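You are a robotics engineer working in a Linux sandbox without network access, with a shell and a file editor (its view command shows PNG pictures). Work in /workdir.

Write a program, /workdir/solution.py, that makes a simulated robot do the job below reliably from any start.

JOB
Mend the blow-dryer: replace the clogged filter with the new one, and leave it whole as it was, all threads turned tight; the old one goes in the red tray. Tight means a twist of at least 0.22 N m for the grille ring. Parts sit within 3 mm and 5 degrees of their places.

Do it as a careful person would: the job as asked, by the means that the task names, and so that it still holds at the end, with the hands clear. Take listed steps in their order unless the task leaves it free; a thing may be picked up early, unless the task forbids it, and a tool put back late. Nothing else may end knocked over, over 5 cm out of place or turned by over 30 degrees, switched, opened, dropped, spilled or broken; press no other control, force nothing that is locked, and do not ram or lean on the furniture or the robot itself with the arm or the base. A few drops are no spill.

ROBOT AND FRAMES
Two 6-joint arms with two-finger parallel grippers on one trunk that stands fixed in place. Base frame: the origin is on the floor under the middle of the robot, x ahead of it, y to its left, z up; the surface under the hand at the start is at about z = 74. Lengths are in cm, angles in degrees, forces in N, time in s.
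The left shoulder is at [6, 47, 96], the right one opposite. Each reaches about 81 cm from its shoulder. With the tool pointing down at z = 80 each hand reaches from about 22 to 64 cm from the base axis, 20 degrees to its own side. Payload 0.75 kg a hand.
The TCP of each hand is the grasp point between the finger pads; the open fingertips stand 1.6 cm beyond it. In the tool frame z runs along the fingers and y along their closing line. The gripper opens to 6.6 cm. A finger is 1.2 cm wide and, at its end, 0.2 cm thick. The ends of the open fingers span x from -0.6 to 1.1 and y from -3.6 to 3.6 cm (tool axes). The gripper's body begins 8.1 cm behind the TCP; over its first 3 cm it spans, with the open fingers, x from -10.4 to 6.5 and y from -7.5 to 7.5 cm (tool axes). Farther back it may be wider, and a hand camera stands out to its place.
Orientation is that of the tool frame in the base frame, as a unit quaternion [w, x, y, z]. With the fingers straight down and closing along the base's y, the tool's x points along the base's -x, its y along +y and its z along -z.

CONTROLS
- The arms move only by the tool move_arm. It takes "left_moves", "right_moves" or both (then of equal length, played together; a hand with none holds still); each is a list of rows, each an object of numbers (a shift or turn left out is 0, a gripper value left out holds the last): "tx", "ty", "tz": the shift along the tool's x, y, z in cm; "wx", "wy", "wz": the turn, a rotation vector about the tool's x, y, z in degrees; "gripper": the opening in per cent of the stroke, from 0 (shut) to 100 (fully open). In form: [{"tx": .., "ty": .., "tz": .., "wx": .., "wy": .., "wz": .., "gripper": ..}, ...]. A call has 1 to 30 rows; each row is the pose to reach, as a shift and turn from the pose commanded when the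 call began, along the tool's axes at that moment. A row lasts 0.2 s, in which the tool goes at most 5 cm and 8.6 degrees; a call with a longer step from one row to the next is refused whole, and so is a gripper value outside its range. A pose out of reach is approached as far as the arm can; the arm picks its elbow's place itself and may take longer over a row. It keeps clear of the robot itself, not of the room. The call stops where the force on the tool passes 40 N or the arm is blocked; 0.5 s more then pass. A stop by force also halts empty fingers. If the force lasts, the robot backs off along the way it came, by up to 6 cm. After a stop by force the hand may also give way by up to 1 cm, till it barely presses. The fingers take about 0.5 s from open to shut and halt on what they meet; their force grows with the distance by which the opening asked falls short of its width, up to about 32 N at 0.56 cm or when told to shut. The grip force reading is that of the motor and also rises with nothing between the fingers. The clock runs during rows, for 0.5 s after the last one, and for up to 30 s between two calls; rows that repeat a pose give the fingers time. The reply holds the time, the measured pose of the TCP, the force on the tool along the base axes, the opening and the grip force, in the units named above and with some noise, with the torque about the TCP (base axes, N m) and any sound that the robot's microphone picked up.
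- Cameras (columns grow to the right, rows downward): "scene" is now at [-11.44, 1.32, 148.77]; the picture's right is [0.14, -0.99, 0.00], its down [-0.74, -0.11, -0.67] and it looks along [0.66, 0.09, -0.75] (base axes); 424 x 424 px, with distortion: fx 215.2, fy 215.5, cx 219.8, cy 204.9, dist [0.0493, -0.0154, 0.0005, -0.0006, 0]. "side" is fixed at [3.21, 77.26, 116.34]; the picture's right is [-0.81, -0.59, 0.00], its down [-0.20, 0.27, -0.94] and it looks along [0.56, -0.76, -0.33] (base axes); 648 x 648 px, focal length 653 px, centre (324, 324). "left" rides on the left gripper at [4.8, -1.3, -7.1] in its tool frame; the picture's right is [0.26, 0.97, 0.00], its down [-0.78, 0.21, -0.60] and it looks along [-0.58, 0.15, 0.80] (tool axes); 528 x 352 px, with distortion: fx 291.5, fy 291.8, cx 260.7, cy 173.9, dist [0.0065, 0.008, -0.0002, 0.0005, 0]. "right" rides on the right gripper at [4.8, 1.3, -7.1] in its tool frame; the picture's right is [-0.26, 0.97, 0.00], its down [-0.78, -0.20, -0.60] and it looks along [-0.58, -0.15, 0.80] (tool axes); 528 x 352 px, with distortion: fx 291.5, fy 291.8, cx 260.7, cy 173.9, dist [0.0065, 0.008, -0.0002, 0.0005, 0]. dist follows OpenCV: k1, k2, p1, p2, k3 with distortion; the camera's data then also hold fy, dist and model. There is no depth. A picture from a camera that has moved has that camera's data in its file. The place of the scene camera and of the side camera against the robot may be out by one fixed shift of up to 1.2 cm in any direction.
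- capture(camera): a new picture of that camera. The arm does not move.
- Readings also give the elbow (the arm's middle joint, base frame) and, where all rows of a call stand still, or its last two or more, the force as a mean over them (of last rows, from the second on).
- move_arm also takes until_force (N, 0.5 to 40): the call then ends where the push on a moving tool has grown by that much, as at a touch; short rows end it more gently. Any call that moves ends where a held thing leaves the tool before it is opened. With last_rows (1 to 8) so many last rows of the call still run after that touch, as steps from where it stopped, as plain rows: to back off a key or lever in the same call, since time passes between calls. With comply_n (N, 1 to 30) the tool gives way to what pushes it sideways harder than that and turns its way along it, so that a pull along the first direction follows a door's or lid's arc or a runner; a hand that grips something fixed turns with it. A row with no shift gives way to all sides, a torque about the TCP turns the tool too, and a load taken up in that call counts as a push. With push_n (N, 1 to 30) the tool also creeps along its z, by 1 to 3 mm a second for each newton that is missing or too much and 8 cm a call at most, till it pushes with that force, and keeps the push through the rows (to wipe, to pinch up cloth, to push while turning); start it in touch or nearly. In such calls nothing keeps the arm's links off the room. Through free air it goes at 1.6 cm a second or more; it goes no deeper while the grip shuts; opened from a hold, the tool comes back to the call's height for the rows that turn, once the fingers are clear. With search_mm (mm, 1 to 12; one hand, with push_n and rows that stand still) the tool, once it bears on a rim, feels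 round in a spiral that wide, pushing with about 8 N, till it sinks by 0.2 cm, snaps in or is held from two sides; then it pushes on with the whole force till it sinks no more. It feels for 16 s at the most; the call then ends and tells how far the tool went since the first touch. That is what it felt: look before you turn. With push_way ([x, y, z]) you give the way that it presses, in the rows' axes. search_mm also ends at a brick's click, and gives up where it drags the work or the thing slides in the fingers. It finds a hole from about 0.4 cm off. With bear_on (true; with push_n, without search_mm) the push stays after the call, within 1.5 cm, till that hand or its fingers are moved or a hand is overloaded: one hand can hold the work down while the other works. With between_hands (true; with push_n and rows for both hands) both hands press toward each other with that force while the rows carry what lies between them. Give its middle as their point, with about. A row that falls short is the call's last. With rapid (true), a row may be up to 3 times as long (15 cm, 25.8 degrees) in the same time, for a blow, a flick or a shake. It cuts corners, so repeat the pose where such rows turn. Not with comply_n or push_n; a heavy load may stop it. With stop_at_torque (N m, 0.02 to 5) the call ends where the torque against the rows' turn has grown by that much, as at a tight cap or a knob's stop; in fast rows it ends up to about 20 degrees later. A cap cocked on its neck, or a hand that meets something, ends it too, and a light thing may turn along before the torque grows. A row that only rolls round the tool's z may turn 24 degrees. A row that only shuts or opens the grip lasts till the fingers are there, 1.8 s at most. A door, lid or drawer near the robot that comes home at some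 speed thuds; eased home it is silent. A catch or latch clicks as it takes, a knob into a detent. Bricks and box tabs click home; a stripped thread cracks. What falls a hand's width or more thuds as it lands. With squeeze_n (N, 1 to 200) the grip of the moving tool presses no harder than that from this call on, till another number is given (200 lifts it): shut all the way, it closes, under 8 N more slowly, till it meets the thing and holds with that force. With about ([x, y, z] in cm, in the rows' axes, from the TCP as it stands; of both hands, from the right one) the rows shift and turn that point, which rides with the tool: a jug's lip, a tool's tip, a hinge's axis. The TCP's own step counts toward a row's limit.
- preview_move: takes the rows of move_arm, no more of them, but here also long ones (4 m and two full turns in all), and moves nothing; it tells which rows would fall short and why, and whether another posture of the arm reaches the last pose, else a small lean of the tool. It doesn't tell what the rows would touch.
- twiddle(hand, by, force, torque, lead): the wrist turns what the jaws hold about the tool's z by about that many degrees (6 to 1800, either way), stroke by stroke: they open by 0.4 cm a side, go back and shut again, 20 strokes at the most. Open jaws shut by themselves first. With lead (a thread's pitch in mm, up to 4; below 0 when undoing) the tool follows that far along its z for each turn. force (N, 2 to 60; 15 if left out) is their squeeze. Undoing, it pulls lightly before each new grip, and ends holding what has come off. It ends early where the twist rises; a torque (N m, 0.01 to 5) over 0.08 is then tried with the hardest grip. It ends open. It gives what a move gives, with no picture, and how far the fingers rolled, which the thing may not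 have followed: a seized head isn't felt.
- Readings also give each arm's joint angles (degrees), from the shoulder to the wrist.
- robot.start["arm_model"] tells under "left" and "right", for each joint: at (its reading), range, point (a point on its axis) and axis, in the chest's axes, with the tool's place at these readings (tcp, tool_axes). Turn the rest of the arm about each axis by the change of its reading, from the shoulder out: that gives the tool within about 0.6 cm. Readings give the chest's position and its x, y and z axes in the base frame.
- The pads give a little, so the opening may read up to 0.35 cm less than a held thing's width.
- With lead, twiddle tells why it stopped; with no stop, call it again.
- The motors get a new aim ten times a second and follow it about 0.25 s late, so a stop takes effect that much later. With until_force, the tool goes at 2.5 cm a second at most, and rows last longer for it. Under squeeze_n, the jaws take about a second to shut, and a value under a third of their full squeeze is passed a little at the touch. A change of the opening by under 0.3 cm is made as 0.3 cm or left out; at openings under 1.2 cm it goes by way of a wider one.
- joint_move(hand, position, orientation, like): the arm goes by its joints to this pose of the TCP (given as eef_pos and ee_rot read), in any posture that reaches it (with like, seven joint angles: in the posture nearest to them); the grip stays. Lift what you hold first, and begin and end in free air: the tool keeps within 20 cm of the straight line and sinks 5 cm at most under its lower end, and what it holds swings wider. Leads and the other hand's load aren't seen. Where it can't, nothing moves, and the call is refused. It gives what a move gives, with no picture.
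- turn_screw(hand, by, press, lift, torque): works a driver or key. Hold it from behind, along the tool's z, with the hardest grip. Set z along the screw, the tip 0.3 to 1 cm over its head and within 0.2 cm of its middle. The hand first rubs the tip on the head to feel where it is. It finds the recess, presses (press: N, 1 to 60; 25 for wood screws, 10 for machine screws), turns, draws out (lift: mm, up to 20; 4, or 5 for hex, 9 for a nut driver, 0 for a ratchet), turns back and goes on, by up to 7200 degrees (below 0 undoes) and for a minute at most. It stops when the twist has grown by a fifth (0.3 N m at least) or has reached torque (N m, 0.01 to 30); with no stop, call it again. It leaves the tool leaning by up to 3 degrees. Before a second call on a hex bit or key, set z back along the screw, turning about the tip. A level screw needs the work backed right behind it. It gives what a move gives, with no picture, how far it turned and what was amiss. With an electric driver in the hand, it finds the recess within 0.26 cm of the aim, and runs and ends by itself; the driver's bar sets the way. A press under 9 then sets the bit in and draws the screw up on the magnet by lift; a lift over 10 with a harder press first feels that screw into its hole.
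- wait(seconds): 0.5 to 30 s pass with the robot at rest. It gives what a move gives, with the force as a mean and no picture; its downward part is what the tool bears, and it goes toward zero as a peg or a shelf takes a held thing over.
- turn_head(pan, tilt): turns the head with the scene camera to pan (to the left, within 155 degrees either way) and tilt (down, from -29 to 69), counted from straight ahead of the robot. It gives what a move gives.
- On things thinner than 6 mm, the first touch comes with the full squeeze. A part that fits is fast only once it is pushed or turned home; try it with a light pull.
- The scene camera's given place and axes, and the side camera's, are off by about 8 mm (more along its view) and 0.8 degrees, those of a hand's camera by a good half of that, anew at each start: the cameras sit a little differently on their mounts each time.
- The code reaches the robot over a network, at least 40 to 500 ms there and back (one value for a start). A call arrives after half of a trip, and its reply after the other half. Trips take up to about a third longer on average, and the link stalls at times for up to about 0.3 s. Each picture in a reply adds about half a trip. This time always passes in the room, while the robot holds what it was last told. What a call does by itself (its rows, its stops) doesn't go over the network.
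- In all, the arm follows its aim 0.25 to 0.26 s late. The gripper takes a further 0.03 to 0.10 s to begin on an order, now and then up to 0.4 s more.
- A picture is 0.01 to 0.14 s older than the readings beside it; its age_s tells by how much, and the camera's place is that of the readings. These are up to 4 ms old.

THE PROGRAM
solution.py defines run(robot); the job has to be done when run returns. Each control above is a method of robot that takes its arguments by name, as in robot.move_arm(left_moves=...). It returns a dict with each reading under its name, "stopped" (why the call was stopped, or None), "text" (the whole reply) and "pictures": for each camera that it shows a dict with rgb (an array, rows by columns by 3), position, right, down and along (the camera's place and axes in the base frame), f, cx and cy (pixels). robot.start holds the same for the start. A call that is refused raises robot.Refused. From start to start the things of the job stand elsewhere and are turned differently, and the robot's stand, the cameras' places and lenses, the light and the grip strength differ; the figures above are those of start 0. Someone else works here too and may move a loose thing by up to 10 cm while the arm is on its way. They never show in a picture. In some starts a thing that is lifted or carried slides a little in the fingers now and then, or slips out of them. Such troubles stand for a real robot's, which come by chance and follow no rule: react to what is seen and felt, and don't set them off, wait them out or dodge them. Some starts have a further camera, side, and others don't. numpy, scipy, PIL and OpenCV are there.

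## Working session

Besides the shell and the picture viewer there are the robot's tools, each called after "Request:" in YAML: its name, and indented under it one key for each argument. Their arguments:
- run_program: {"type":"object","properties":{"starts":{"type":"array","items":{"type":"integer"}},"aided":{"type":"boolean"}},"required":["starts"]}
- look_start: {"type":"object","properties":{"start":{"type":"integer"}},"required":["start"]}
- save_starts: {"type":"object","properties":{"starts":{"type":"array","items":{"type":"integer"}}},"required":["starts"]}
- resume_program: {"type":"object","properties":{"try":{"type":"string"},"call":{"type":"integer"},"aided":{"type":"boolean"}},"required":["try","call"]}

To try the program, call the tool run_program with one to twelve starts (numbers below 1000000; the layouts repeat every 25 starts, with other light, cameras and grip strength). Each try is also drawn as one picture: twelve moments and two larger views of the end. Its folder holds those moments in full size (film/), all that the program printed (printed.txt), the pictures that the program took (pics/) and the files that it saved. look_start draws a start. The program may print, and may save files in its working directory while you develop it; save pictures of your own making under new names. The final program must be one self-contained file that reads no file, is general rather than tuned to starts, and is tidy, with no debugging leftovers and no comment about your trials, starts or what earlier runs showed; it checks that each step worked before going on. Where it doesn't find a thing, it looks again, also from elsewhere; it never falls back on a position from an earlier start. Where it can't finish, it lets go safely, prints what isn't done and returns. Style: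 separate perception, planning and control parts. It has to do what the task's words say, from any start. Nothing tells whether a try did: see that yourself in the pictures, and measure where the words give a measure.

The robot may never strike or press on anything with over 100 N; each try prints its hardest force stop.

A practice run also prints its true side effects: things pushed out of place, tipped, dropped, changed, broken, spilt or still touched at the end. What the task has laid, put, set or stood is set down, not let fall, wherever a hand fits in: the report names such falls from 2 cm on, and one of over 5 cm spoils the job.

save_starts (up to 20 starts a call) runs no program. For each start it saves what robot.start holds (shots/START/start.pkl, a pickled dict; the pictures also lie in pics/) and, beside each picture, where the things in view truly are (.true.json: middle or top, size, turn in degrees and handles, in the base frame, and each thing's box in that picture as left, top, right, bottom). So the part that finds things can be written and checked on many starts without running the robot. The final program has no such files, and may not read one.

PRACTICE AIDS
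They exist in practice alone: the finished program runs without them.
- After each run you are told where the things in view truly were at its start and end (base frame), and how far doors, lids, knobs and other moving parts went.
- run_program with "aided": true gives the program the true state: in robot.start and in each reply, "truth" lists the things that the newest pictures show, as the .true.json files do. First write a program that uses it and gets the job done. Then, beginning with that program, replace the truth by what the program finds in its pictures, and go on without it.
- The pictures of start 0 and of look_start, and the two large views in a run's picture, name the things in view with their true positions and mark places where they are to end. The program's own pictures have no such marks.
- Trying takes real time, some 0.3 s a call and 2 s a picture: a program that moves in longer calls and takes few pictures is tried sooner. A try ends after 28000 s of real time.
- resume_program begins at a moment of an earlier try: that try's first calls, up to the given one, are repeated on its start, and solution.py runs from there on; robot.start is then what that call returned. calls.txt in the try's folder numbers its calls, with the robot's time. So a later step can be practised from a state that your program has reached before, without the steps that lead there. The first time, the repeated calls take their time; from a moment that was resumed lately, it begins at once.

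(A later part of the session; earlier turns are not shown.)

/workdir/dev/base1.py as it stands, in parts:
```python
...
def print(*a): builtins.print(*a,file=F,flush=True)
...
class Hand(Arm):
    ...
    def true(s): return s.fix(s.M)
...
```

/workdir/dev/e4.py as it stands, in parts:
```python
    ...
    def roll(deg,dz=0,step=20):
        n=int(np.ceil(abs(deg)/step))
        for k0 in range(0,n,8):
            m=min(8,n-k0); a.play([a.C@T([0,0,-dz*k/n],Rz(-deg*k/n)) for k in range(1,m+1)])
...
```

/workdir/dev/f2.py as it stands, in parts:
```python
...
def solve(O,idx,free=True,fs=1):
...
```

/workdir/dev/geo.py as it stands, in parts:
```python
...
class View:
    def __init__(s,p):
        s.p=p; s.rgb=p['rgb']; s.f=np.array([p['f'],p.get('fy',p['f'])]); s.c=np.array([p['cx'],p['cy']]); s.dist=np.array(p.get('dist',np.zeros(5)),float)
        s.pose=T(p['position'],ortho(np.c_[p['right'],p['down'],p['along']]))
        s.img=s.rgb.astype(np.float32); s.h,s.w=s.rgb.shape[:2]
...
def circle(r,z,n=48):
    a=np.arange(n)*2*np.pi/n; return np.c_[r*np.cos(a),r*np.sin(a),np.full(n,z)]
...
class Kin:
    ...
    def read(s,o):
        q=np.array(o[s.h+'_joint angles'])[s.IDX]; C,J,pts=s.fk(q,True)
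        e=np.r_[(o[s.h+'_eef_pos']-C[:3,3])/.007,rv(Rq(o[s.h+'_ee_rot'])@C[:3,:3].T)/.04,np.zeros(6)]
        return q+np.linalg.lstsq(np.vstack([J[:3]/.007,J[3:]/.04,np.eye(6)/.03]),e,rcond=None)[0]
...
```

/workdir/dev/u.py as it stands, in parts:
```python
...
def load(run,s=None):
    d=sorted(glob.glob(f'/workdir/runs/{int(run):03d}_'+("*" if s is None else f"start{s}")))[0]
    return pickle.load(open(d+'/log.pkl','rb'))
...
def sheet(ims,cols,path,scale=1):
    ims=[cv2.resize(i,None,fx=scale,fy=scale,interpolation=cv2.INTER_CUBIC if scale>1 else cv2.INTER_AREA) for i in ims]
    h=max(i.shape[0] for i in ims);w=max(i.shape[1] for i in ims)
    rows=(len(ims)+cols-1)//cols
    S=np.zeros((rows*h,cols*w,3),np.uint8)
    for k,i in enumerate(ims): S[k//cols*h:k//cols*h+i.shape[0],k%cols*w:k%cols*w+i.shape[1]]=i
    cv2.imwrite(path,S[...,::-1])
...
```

```bash
mkdir -p /workdir/src; cd /workdir/src
cat > 1_geometry.py <<'E'
"""Replace the clogged filter of a blow-dryer and put the old one in the red tray.

Lengths are in cm and angles in degrees; a pose is a 4 x 4 matrix in the base frame.
"""
from dataclasses import dataclass
from functools import cached_property
from itertools import product

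import cv2
import numpy as np
from numpy.linalg import inv, norm
from scipy.ndimage import distance_transform_edt, gaussian_filter1d
from scipy.spatial.transform import Rotation

# ======================================================================================
# Geometry
# ======================================================================================

UP = np.array([0., 0., 1.])
FINGERS_DOWN = np.diag([-1., 1., -1.])


def rotation(vector):
    return cv2.Rodrigues(np.radians(np.asarray(vector, float)))[0]


def rotation_vector(axes):
    return np.degrees(Rotation.from_matrix(axes).as_rotvec())


def frame(position=(0, 0, 0), axes=np.eye(3)):
    pose = np.eye(4)
    pose[:3, :3], pose[:3, 3] = axes, position
    return pose


def transform(pose, points):
    return np.asarray(points) @ pose[:3, :3].T + pose[:3, 3]


def unit(vector):
    return vector / (norm(vector, axis=-1, keepdims=True) + 1e-12)


def swing(start, end):
    """The shortest turn from one direction to another, as a rotation vector."""
    axis = np.cross(start, end)
    return unit(axis) * np.degrees(np.arctan2(norm(axis), np.dot(start, end)))


def tilt(pose):
    return norm(swing(UP, pose[:3, 2]))


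def nudged(pose, change):
    """The pose shifted by change[:3] and turned about its own origin by change[3:]."""
    return frame(pose[:3, 3] + change[:3], rotation(change[3:]) @ pose[:3, :3])


def robust_fit(residuals, guess, spread, outlier, noise):
    """Gauss-Newton steps that play down outliers; the values stay within about spread of 0."""
    prior = 1 / np.square(spread)
    for _ in range(3):
        errors = residuals(guess)
        slopes = np.stack([residuals(guess + step) - errors
                           for step in 1e-4 * np.eye(len(guess))], 1) / 1e-4
        weighted = slopes.T / ((1 + (errors / outlier) ** 2) * noise) ** 2
        guess = guess - np.linalg.solve(weighted @ slopes + np.diag(prior),
                                        weighted @ errors + prior * guess)
    return guess


E
cat > 2_models.py <<'E'
# ======================================================================================
# Shapes of the things and of the gripper
# ======================================================================================

@dataclass(eq=False)
class Solid:
    """A convex body. A shape is a list of them, the uppermost first."""
    points: np.ndarray
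    loops: tuple = ()       # closed runs of point numbers that show as edges
    outlined: bool = True   # whether the outline shows as an edge


def turned(profile, loops=(), outlined=True, count=96):
    """A body of revolution from (radius, height) pairs; loops picks the pairs that show."""
    angles = np.linspace(0, 2 * np.pi, count, endpoint=False)
    points = [np.c_[r * np.cos(angles), r * np.sin(angles), np.full(count, z)]
              for r, z in profile]
    return Solid(np.vstack(points), tuple(np.arange(count) + count * k for k in loops), outlined)


def block(xs, ys, zs, top_only=False):
    corners = [(xs[i], ys[j], z) for z in zs for i, j in ((0, 0), (1, 0), (1, 1), (0, 1))]
    return Solid(np.array(corners, float), (np.arange(4, 8),) if top_only else (), not top_only)


def rounded_bar(half_width, half_height, radius, ys, z):
    angles = (np.arange(48) + .5) * np.pi / 24
    arcs = np.c_[np.cos(angles), np.zeros(48), np.sin(angles)]
    section = radius * arcs + np.sign(arcs) * [half_width - radius, 0, half_height - radius]
    return Solid(np.vstack([section + [0, y, z] for y in ys]))


def raised(shape, height):
    return [Solid(solid.points + height * UP, solid.loops, solid.outlined) for solid in shape]


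@dataclass(eq=False)
class Part:
    """A round part; its origin is the middle of its underside."""
    name: str
    shape: list
    face: tuple         # inner radius, outer radius and height of what shows from above
    shade: tuple        # least and greatest brightness against the mat
    grip_width: float
    grip_point: tuple   # the TCP in the part's axes
    opening: float      # of the fingers on the way to and from it
    seat: float         # its height over the neck's rim where it comes to rest
    entry: float        # the height at which its close fit begins


TABLE = 74.
NECK_HEIGHT = 14.5
RING_HOME = -.8
THREAD_PITCH = .2
THREAD_TURNS = 2.
TRAY_FLOOR, TRAY_RIM = .4, 2.6

FILTER_SHAPE = [turned([(.6, 2.4), (.6, .6)], loops=[0]), turned([(2.2, .6), (2.2, 0)])]
OLD_FILTER, NEW_FILTER = (
    Part(name, FILTER_SHAPE, face=(0, 2.2, .4), shade=shade, grip_width=1.1,
         grip_point=(.3, 0, 2.8), opening=3., seat=-1.3, entry=0.)
    for name, shade in (('clogged filter', (.5, 1.1)), ('new filter', (1.1, 9.))))
GRILLE = Part('grille', [turned([(2., 2.4), (2., .95)]), turned([(2.6, .95), (2.6, .6)])],
              face=(0, 2.6, 1.), shade=(0., .6), grip_width=3.9, grip_point=(.3, 0, 3.1),
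              opening=5.8, seat=-.6, entry=0.)
RING = Part('ring', [turned([(2.93, 1.4), (2.05, 1.4), (3., 1.3), (3., 0)], [0, 1], False)],
            face=(2.05, 2.95, 1.4), shade=(0., 9.), grip_width=5.9, grip_point=(.05, 0, 2.05),
            opening=6.6, seat=RING_HOME + THREAD_TURNS * THREAD_PITCH, entry=.6)

# The dryer's origin is the middle of its neck's rim; its handle points along -y.
HOUSING = [turned([(3., -1.2), (3.4, -2.47), (3.4, -5.3), (2.28, -11.)]),
           block((-.58, .58), (-7.0, -5.1), (-2.8, -2.4)),
           rounded_bar(1.36, 1.67, .97, (-2., -14.33), -4.48)]
CRADLE = [block((-2.55, -1.55), (-12.79, -10.86), (-6.3, -3.39), top_only=True),
          block((1.55, 2.55), (-12.79, -10.86), (-6.3, -3.39), top_only=True),
          Solid(block((-2.55, 2.55), (-12.79, -10.86), (-13.76, -6.3)).points, outlined=False),
          block((-3.8, 3.8), (-3.8, 3.8), (-13.76, -11.03), top_only=True),
          block((-4.45, 4.45), (-14.96, 4.94), (-14.5, -13.76))]
OPEN_DRYER = [turned([(2.65, 0), (2.29, 0), (2.65, -1.2)], [0, 1], False)] + HOUSING
COVERED_DRYER = raised(GRILLE.shape, GRILLE.seat) + HOUSING


def whole_dryer(ring_height):
    hat = turned([(2., 1.8), (2., ring_height + 1.4)])
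    ring = turned([(2.93, 1.4), (3., 1.3), (3., 0)], [0], False)
    return [hat] + raised([ring], ring_height) + HOUSING


FULL_OPENING = 6.6
CAMERA_MOUNTS = {'left': frame([4.81, -1.28, -7.06], rotation([-31.132, -23.981, 72.427])),
                 'right': frame([4.81, 1.28, -7.06], rotation([-25.647, -33.379, 100.798]))}
# The shut finger on the tool's +y side: its straight edges, then its blade and its knuckle.
FINGER_EDGES = (([1.522, 1.518, -1.5], [.881, .22, 1.6], 14),
                ([.881, -.01, 1.6], [-.096, -.01, 1.6], 6),
                ([-.096, -.01, 1.6], [-1.916, .493, -3.5], 18))
FINGER_BODIES = (
    np.array([[.88, 0, 1.6], [-.1, 0, 1.6], [.88, .22, 1.6], [-2.8, .74, -6], [-2.8, 3, -6],
              [2, .53, -3.8], [2, 2.48, -3.8], [2, .7, -6], [2, 2.5, -6]]),
    np.array([[x, y, z] for y in (.65, 2.4)
              for x, z in ((2, -3.8), (2.9, -4.6), (3.25, -5.3), (3.25, -6.2), (1, -6.2))]))
# Points on the undersides of the gripper's rail, cameras and knuckles, in the tool frame.
GRIPPER_BODY = np.array([*product((-2.8, 0, 2.8), (-7.5, -4, 4, 7.5), [-8.]),
                         *product((4, 6.5), (-3, 0, 3), [-6.]),
                         *product((-10.8, -7), (-2.6, 0, 2.6), [-10.5]),
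                         *product((-2.8, 3.2), (-5.8, 5.8), [-4.])])


E
cat > 3_perception.py <<'E'
# ======================================================================================
# Perception
# ======================================================================================

def sample(image, pixels):
    pixels = pixels.astype(np.float32)
    return cv2.remap(image, pixels[..., 0], pixels[..., 1], cv2.INTER_LINEAR,
                     borderMode=cv2.BORDER_REPLICATE)


class Picture:
    """A camera picture with its lens, its pose and a mask of what the gripper hides."""

    def __init__(self, data):
        self.rgb = np.asarray(data['rgb'], np.float32)
        self.size = np.array(self.rgb.shape[1::-1])
        self.focal = np.array([data['f'], data.get('fy', data['f'])])
        self.centre = np.array([data['cx'], data['cy']])
        self.distortion = data.get('dist', np.zeros(5))
        left, _, right = np.linalg.svd(np.c_[data['right'], data['down'], data['along']])
        self.pose = frame(data['position'], left @ right)
        self.hidden = np.ones(self.rgb.shape[:2], np.uint8)
        self.hidden[3:-3, 3:-3] = 0

    def plane_points(self, points, pose):
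        seen = transform(inv(self.pose) @ pose, points)
        return seen[..., :2] / np.maximum(seen[..., 2:], .1)

    def pixels(self, points, pose=np.eye(4)):
        x, y = np.moveaxis(self.plane_points(points, pose), -1, 0)
        k1, k2, p1, p2, k3 = self.distortion
        r2 = np.minimum(x * x + y * y, 2.5)
        gain = 1 + r2 * (k1 + r2 * (k2 + r2 * k3))
        bent = [x * gain + 2 * p1 * x * y + p2 * (r2 + 2 * x * x),
                y * gain + 2 * p2 * x * y + p1 * (r2 + 2 * y * y)]
        return np.stack(bent, -1) * self.focal + self.centre

    def pixels_and_normals(self, points, tangents, pose):
        pixels = self.pixels(points, pose)
        along = unit(self.pixels(points + 1e-3 * tangents, pose) - pixels)
        return pixels, along[:, ::-1] * [1, -1]

    def hide(self, points, pose, margin):
        outline = cv2.convexHull(np.round(self.pixels(points, pose)).astype(np.int32))
        cv2.fillConvexPoly(self.hidden, outline, 1)
        cv2.polylines(self.hidden, [outline], True, 1, 2 * margin)

    @cached_property
    def tones(self):
        """Brightness and two colour differences, with the mat's green stressed."""
        return self.rgb @ np.array([[.55, .55, .55], [-1.3, 2.6, -1.3], [.7, 0, -.7]], 'f').T

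    @cached_property
    def grain(self):
        """The slope of the tones that noise alone gives."""
        slopes = np.diff(cv2.GaussianBlur(self.tones, (0, 0), .9), axis=1)
        return float(np.median(norm(slopes, axis=2)))

    @cached_property
    def edge_maps(self):
        """For eight directions, how clearly an edge with that normal lies near each pixel."""
        tones = cv2.GaussianBlur(self.tones, (0, 0), 1.2)
        gain = 20 / (tones[..., :1] + 50)
        across, down = (cv2.Sobel(tones, -1, *order) * gain for order in ((1, 0), (0, 1)))
        slopes = [norm(across * np.cos(a) + down * np.sin(a), axis=2)
                  for a in np.arange(8) * np.pi / 8]
        clear = [np.clip((slopes[k] - 2 * slopes[k - 4]) / 8, 0, 1).astype('f') for k in range(8)]
        return np.array([cv2.GaussianBlur(cv2.dilate(c, None), (0, 0), 1.5) for c in clear])

    @cached_property
    def against_mat(self):
        """Brightness, greenness and redness of each pixel as logarithms, 0 for the bare mat."""
        red, green, blue = np.moveaxis(np.log(cv2.GaussianBlur(self.rgb, (0, 0), .7) + 8), 2, 0)
        looks = np.dstack([(red + green + blue) / 3, green - (red + blue) / 2, red - blue])
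        greenest = looks[..., 1] > .7 * np.percentile(looks[..., 1], 95)
        return looks - np.median(looks[greenest], axis=0)

    def nearest_edges(self, pixels, normals, reach):
        """The best edge along each normal within reach, and whether it is a clear one."""
        steps = np.arange(-reach - 2, reach + 2.01, .5)
        lines = pixels[:, None] + normals[:, None] * steps[:, None]
        aside = (normals[:, ::-1] * [1, -1])[:, None]
        profiles = np.mean([sample(self.tones, lines + k * aside) for k in (-1, 0, 1)], axis=0)
        slopes = 2 * norm(gaussian_filter1d(profiles, 1.4, axis=1, order=1), axis=2)
        before, at, after, steps = slopes[:, :-2], slopes[:, 1:-1], slopes[:, 2:], steps[1:-1]
        peaks = (at >= before) & (at > after) & (abs(steps) <= reach)
        best = np.arange(len(at)), (peaks * at * np.exp(-.5 * (steps / reach) ** 2)).argmax(1)
        bend = np.minimum((before - 2 * at + after)[best], -1e-6)
        offsets = np.clip(steps[best[1]] + .25 * (before - after)[best] / bend, -reach, reach)
        clear = peaks[best] & (at[best] > 2 + 2.5 * self.grain)
        return pixels + normals * offsets[:, None], clear


@dataclass
class Fit:
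    pose: np.ndarray
    score: float    # the share of the shape's edges that the picture bears out


def along_loop(pixels, loop, gap):
    """Evenly spaced places on a closed run of points: from, to and share of the way."""
    ahead = np.roll(loop, -1)
    lengths = np.minimum(norm(pixels[ahead] - pixels[loop], axis=1), 800)
    starts = np.r_[0, np.cumsum(lengths)]
    marks = np.arange(gap / 2, starts[-1], gap)
    k = np.searchsorted(starts, marks, 'right') - 1
    return loop[k], ahead[k], ((marks - starts[k]) / lengths[k])[:, None]


def visible_edges(picture, shape, pose, hidden, gap=3):
    """Points on those edges of the shape that the camera sees, and their tangents."""
    hidden, points, tangents = hidden.copy(), [], []
    for solid in shape:
        pixels = picture.pixels(solid.points, pose)
        flat = (300 * picture.plane_points(solid.points, pose)).astype(np.float32)
        outline = cv2.convexHull(flat, returnPoints=False).ravel()
        for loop in (outline,) * solid.outlined + solid.loops:
            start, end, share = along_loop(pixels, loop, gap)
            ahead = solid.points[end] - solid.points[start]
            spots = solid.points[start] + share * ahead
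            at = np.clip(picture.pixels(spots, pose) + .5, 0, picture.size - 1).astype(int)
            free = hidden[at[:, 1], at[:, 0]] == 0
            points.append(spots[free])
            tangents.append(ahead[free])
        corners = np.round(pixels[outline]).astype(np.int32)
        cv2.fillPoly(hidden, [corners], 1)
        cv2.polylines(hidden, [corners], True, 1, 4)
    return np.vstack(points), np.vstack(tangents)


def refine(picture, shape, expected, change, spread):
    """Draw the shape's edges onto those of the picture, starting from a changed pose."""
    for reach in (5, 4, 3, 2, 2):
        pose = nudged(expected, change)
        points, tangents = visible_edges(picture, shape, pose, picture.hidden)
        if len(points) < 20:
            return Fit(pose, 0.)
        pixels, normals = picture.pixels_and_normals(points, tangents, pose)
        found, clear = picture.nearest_edges(pixels, normals, reach)

        def misses(trial):
            return ((picture.pixels(points, nudged(expected, trial)) - found) * normals)[clear].sum(1)

        change = robust_fit(misses, change, spread, outlier=.5 * reach, noise=1.)
    return Fit(nudged(expected, change), np.sum(abs(misses(change)) < .8) / (len(points) + 8))


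def locate(picture, shape, expected, shift, turn, depth=None):
    """Fit a shape that lies within about shift and turn of the expected pose."""
    depth = shift if depth is None else depth
    spread = np.array([shift, shift, depth, turn, turn, turn]) / 2
    sight = expected[:3, 3] - picture.pose[:3, 3]
    span = int(np.clip(shift * picture.focal[0] / norm(sight), 6, 70)) // 2 * 2
    points, tangents = visible_edges(picture, shape, expected, 0 * picture.hidden, gap=5)
    if len(points) < 10:
        return Fit(expected, 0.)
    maps = np.pad(np.where(picture.hidden, .2, picture.edge_maps),
                  [(0, 0), (2 * span,) * 2, (2 * span,) * 2], constant_values=.2)
    windows = np.lib.stride_tricks.sliding_window_view(maps, (2 * span + 1,) * 2, (1, 2))
    guesses = []
    for draw in [np.zeros(4), *np.random.default_rng(0).normal(size=(120, 4))]:
        change = np.r_[draw[0] * spread[2] * unit(sight), draw[1:] * spread[3:]]
        pixels, normals = picture.pixels_and_normals(points, tangents, nudged(expected, change))
        directions = np.round(np.arctan2(normals[:, 1], normals[:, 0]) * 8 / np.pi).astype(int) % 8
        at = np.clip(pixels + span + .5, 0, picture.size + 2 * span - 1).astype(int)
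        scores = windows[directions, at[:, 1], at[:, 0], ::2, ::2].mean(0)
        offset = 2 * np.array(np.unravel_index(scores.argmax(), scores.shape))[::-1] - span
        distance = (sight + change[:3]) @ picture.pose[:3, 2]
        change[:3] += picture.pose[:3, :2] @ (offset / picture.focal) * distance
        guesses.append((scores.max(), change))
    guesses.sort(key=lambda guess: -guess[0])
    starts = [np.zeros(6)] + [change for _, change in guesses[:4]]
    return max((refine(picture, shape, expected, change, spread) for change in starts),
               key=lambda fit: fit.score)


def locate_fingers(picture, tool, opening):
    """Fit the tool's pose to the fingers' edges in the picture of its own camera."""
    points, tangents = [], []
    for side, (start, end, count) in product((-1, 1), FINGER_EDGES):
        line = np.linspace(start, end, count + 2)[1:-1] + [0, opening / 2, 0]
        points.extend(line * [1, side, 1])
        tangents.extend([np.subtract(end, start) * [side, 1, side]] * count)
    points, tangents = np.array(points), np.array(tangents)
    in_camera = inv(picture.pose) @ tool

    def tool_at(change):
        return nudged(picture.pose, change) @ in_camera

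    shifts = np.array(list(product(np.linspace(-1.3, 1.3, 27), repeat=3)))
    pixels = picture.pixels(transform(tool, points) + shifts[:, None])
    _, normals = picture.pixels_and_normals(points, tangents, tool)
    light = cv2.GaussianBlur(np.log(picture.rgb.mean(2) + 15), (0, 0), 2)
    contrast = sample(light, pixels + 3 * normals) - sample(light, pixels - 3 * normals)
    change = np.r_[shifts[abs(np.clip(contrast, -.7, .7).mean(1)).argmax()], 0, 0, 0]
    for reach in (8, 4, 2, 2):
        pixels, normals = picture.pixels_and_normals(points, tangents, tool_at(change))
        found, clear = picture.nearest_edges(pixels, normals, reach)
        clear &= np.all((pixels > 4) & (pixels < picture.size - 5), axis=1)

        def misses(trial):
            return ((picture.pixels(points, tool_at(trial)) - found) * normals)[clear].sum(1)

        change = robust_fit(misses, change, [.4] * 6, outlier=.5 * reach, noise=.2)
    return Fit(tool_at(change), np.sum(abs(misses(change)) < .5) / len(points))


CELL = .25
GRID = np.stack(np.meshgrid(np.arange(10, 85, CELL), np.arange(-50, 75, CELL), indexing='ij'), -1)


def cell_of(places):
    cells = np.round((np.asarray(places)[..., :2] - GRID[0, 0]) / CELL).astype(int)
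    return tuple(np.moveaxis(np.clip(cells, 0, np.array(GRID.shape[:2]) - 1), -1, 0))


class TopView:
    """A picture laid out on GRID as if all that it shows were at one height over the table."""

    def __init__(self, picture, height=0.):
        pixels = picture.pixels(np.dstack([GRID, np.full(GRID.shape[:2], TABLE + height)]))
        self.seen = sample(picture.hidden, pixels) == 0
        self.bright, green, red = np.moveaxis(sample(picture.against_mat, pixels), 2, 0)
        self.mat = (green > -.1) & (red < .3) & (self.bright > -1)
        self.red = (green < -.42) & (red > .75)
        self.wood = (green < -.1) & (red > .55) & ~self.red
        self.cream = (red > .2) & (red < .6) & (self.bright > .1)
        self.black = ~self.mat & ~self.red & (self.bright < -.4)

    def share(self, values, inner, outer):
        """Around each cell, the mean of the values that are seen between two radii."""
        steps = CELL * np.arange(-int(outer / CELL), int(outer / CELL) + 1)
        radii = np.hypot(steps, steps[:, None])
        kernel = ((radii >= inner) & (radii <= outer)).astype(np.float32)
        total, seen = (cv2.filter2D(layer.astype(np.float32), -1, kernel)
                       for layer in (values * self.seen, self.seen))
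        return total / np.maximum(seen, .6 * kernel.sum())


def best_places(scores, least, count):
    """The places of the highest peaks of a map over GRID."""
    scores, places = scores.copy(), []
    while len(places) < count and scores.max() > least:
        places.append(GRID[np.unravel_index(scores.argmax(), scores.shape)])
        scores[norm(GRID - places[-1], axis=2) < 4] = -np.inf
    return places


def spot_part(picture, part, near):
    """Places where something of the part's size and shade lies on the mat, likeliest first."""
    inner, outer, height = part.face
    view = TopView(picture, height)
    scores = view.share(~view.mat, inner, outer - .15) - view.share(~view.mat, outer + .5, outer + 1.3)
    if inner:
        scores -= view.share(~view.mat, 0, inner - .9)
    shade = np.exp(view.share(view.bright, inner, outer - .5))
    scores *= (part.shade[0] < shade) & (shade < part.shade[1])
    return best_places(np.where(scores > .45, scores - .004 * norm(GRID - near[:2], axis=2), 0), 0, 3)


def spot_tray(picture):
    view = TopView(picture, TRAY_RIM / 2)
    return next(iter(best_places(view.share(view.red, 0, 7.5), .45, 1)), None)


def spot_dryer(picture):
    """The dryer's rough pose from the colours of its grille, body, handle and cradle."""
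    marks = (('black', 15.8, [(0, 0)] * 3 + [(1, 0), (-1, 0), (0, 1), (0, -1)]),
             ('cream', 10.5, [(0, y) for y in (2, 0, -2, -4, -8, -10, -13)]),
             ('cream', 7., [(0, 0), (1.5, 0), (-1.5, 0), (0, 1.5), (0, -1.5)]),
             ('wood', .7, list(product((-3, 0, 3), (3.5, -5, -9, -13.5)))))
    layers = [(cv2.blur(getattr(TopView(picture, height), colour).astype('f'), (5, 5)), places)
              for colour, height, places in marks]
    best = Fit(np.eye(4), 0.)
    for yaw in range(-180, 180, 4):
        axes = rotation(yaw * UP)
        scores = np.mean([np.roll(layer, np.round(-axes[:2, :2] @ place / CELL).astype(int), (0, 1))
                          for layer, places in layers for place in places], axis=0)
        for place in best_places(scores, best.score, 1):
            best = Fit(frame([*place, TABLE + NECK_HEIGHT], axes), scores.max())
    return best


E
cd ../dev; cat > w.py <<'E'
import sys,glob,time; sys.path.insert(0,'/workdir/dev')
from u import *
exec(''.join(open(f).read() for f in sorted(glob.glob('/workdir/src/[1-8]_*.py'))))
np.set_printoptions(precision=2,suppress=True,linewidth=170)
def shot(i): return pickle.load(open(f'/workdir/shots/{i}/start.pkl','rb'))
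def truth0(i):
    import json; t={}
    for f in glob.glob(f'/workdir/shots/{i}/**/*.true.json',recursive=True):
        d=json.load(open(f)); d=d if isinstance(d,list) else d.get('things',d)
        for x in d: t[x['name']]=x
    return t
def overlay(p,items,s=2,crop=None):
    I=p.rgb.astype(np.uint8).copy(); I[...,2]=np.where(p.hidden>0,np.minimum(I[...,2].astype(int)+40,255),I[...,2])
    I=cv2.resize(I,None,fx=s,fy=s,interpolation=cv2.INTER_CUBIC)
    for (shape,pose),col in zip(items,[(255,0,0),(255,0,255),(255,255,0)]):
        for q in p.pixels(visible_edges(p,shape,pose,p.hidden)[0],pose): cv2.circle(I,tuple(np.floor((q+.5)*s).astype(int).tolist()),1,col,-1)
    if crop: I=I[crop[1]*s:crop[3]*s,crop[0]*s:crop[2]*s]
    return I
E
cat > t1.py <<'E'
from w import *
ims=[]
for i in range(25):
    s=shot(i); t=truth0(i); p=Picture(s['pictures']['scene']); t0=time.time()
    f=spot_dryer(p); c=np.array(t['grille ring']['centre']); nf=np.array(t['new filter']['centre']); tr=spot_tray(p)
    sc=[]
    for h in ('left','right'):
        q=Picture(s['pictures'][h]); tool=q.pose@inv(CAMERA_MOUNTS[h]); g=locate_fingers(q,tool,s[h+'_gripper_width']); sc.append(g.score)
    print(i,f.pose[:2,3]-c[:2],rotation_vector(f.pose[:3,:3])[2].round(),round(float(f.score),2),[x-nf[:2] for x in spot_part(p,NEW_FILTER,c)],None if tr is None else tr-t['red tray']['centre'][:2],[len(spot_part(p,k,c)) for k in (OLD_FILTER,GRILLE,RING)],np.array(sc),round(time.time()-t0,1))
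    v=TopView(p); I=np.full(GRID.shape[:2]+(3,),128,np.uint8)
    for k,col in (('mat',(0,160,0)),('red',(255,0,0)),('wood',(160,90,0)),('cream',(255,255,150)),('black',(0,0,0))): I[getattr(v,k)]=col
    ims.append(I[::-1,::-1])
sheet(ims,5,'/workdir/tmp/a.png',.75)
E
python t1.py
```

```text
0 [ 0.9  -1.25] 4.0 0.95 [array([ 1.9 , -1.15]), array([ 10.9 , -30.15]), array([21.65,  7.1 ])] [ 1.9 -1.5] [3, 3, 0] [0.99 1.  ] 0.9
1 [ 1.15 -1.5 ] 4.0 0.88 [array([ 2.05, -1.65]), array([ 16.55, -27.15]), array([ 22.8, -29.4])] [ 2.15 -2.  ] [3, 3, 0] [1. 1.] 0.8
2 [-0.1   1.25] 4.0 0.95 [array([0.7, 1.1]), array([31.95,  3.35])] [0.65 1.  ] [3, 3, 0] [1.   0.99] 0.9
3 [-0.35  1.  ] 4.0 0.93 [array([0.2 , 0.65]), array([ 16.7 , -25.85]), array([28.2,  1.4])] [0.4  0.75] [3, 3, 0] [0.97 1.  ] 1.0
4 [-1.6  0.5] 4.0 0.91 [array([-1.05,  0.3 ]), array([ 14.2 , -28.45]), array([ 18.95, -42.7 ])] [-0.35  0.5 ] [3, 3, 0] [0.96 0.99] 1.0
5 [0.4 1.5] 4.0 0.96 [array([0.95, 1.7 ]), array([ 16.95, -26.05]), array([22.95, 14.95])] [1.4 1. ] [3, 3, 0] [1.   0.99] 1.0
6 [ 0.65 -0.25] 4.0 0.95 [array([1.6 , 0.05]), array([ 10.6 , -28.95]), array([20.1, -1.7])] [ 1.9  -0.25] [3, 3, 0] [1. 1.] 1.0
7 [ 1.15 -1.  ] 4.0 0.94 [array([ 1.9 , -0.75]), array([  9.9 , -34.75]), array([14.15,  1.  ])] [ 1.9  -1.75] [3, 3, 0] [0.97 0.99] 0.9
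8 [2.4  2.25] 4.0 0.96 [array([3.9, 2.9]), array([  6.15, -26.35]), array([20.65, -1.35])] [3.15 1.5 ] [3, 3, 0] [0.97 0.99] 0.7
9 [ 2.15 -0.5 ] 0.0 0.98 [array([ 3.05, -0.5 ]), array([  7.3 , -26.25]), array([ 16.8, -32. ])] [ 2.65 -1.25] [3, 3, 0] [0.99 0.99] 0.7
10 [0.15 1.  ] 4.0 0.94 [array([0.9, 1.4]), array([  3.9, -21.1]), array([18.65,  8.65])] [1.15 0.75] [3, 3, 0] [1.   0.99] 0.7
11 [-1.1   0.25] 0.0 0.94 [array([-0.7,  0. ]), array([ 10.55, -33.  ]), array([ 24.3, -11. ])] [-0.6  0. ] [3, 3, 0] [0.99 1.  ] 0.7
12 [-0.85  1.  ] 4.0 0.96 [array([-0.15,  1.05]), array([  8.85, -23.7 ]), array([19.1, -1.2])] [0.15 0.75] [3, 3, 0] [1. 1.] 0.7
13 [-0.1  1. ] 4.0 0.91 [array([1. , 0.9])] [0.9 1. ] [3, 3, 0] [0.96 1.  ] 0.8
14 [-0.35  0.75] 0.0 0.97 [array([0.2, 0.7]), array([  9.7 , -32.05]), array([ 25.95, -10.3 ])] [0.65 0.5 ] [3, 3, 0] [0.99 1.  ] 0.7
15 [-2.35  1.5 ] 4.0 0.93 [array([-2.05,  1.3 ]), array([  2.45, -21.45]), array([ 10.2 , -35.95])] [-1.35  1.5 ] [3, 3, 0] [1. 1.] 0.7
16 [-0.6   2.25] 0.0 0.95 [array([-0.25,  2.15])] [-0.35  2.  ] [3, 3, 0] [1.   0.99] 0.8
17 [-1.35 -0.75] 4.0 0.93 [array([-0.35, -0.8 ]), array([ 21.9 , -25.55])] [-0.35 -0.75] [3, 3, 0] [0.97 0.99] 0.7
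18 [-0.85  0.75] 4.0 0.96 [array([-0.2 ,  0.85]), array([ 19.55, -21.15]), array([ 29.8, -27.4])] [-0.35  0.25] [3, 3, 0] [0.99 0.99] 0.7
19 [0.15 1.  ] 0.0 0.96 [array([0.15, 1.4 ]), array([22.4, 23.4])] [0.15 0.25] [3, 3, 0] [1. 1.] 0.8
20 [-1.85  1.  ] 4.0 0.83 [array([-0.95,  0.9 ]), array([ 22.05, -14.35]), array([43.05, -8.35])] [-0.6   0.75] [3, 3, 0] [0.99 0.97] 0.7
21 [-0.1  0.5] 4.0 0.91 [array([0.4 , 0.35]), array([21.4,  5.1])] [1.15 0.25] [3, 3, 0] [0.97 1.  ] 0.7
22 [-1.1   0.75] 4.0 0.94 [array([-0.1,  0.3]), array([ 13.65, -29.2 ]), array([ 19.4, -38.2])] [-0.35  0.75] [3, 3, 0] [0.97 1.  ] 0.8
23 [-0.6  0. ] 4.0 0.87 [array([-0.1, -0.2])] [ 0.4 -0.5] [3, 3, 0] [0.96 1.  ] 0.7
24 [1.15 0.75] 0.0 0.83 [array([1.15, 1.  ]), array([ 22.9, -26. ]), array([ 29.4, -21.5])] [1.65 0.25] [3, 3, 0] [0.96 0.99] 0.7
```

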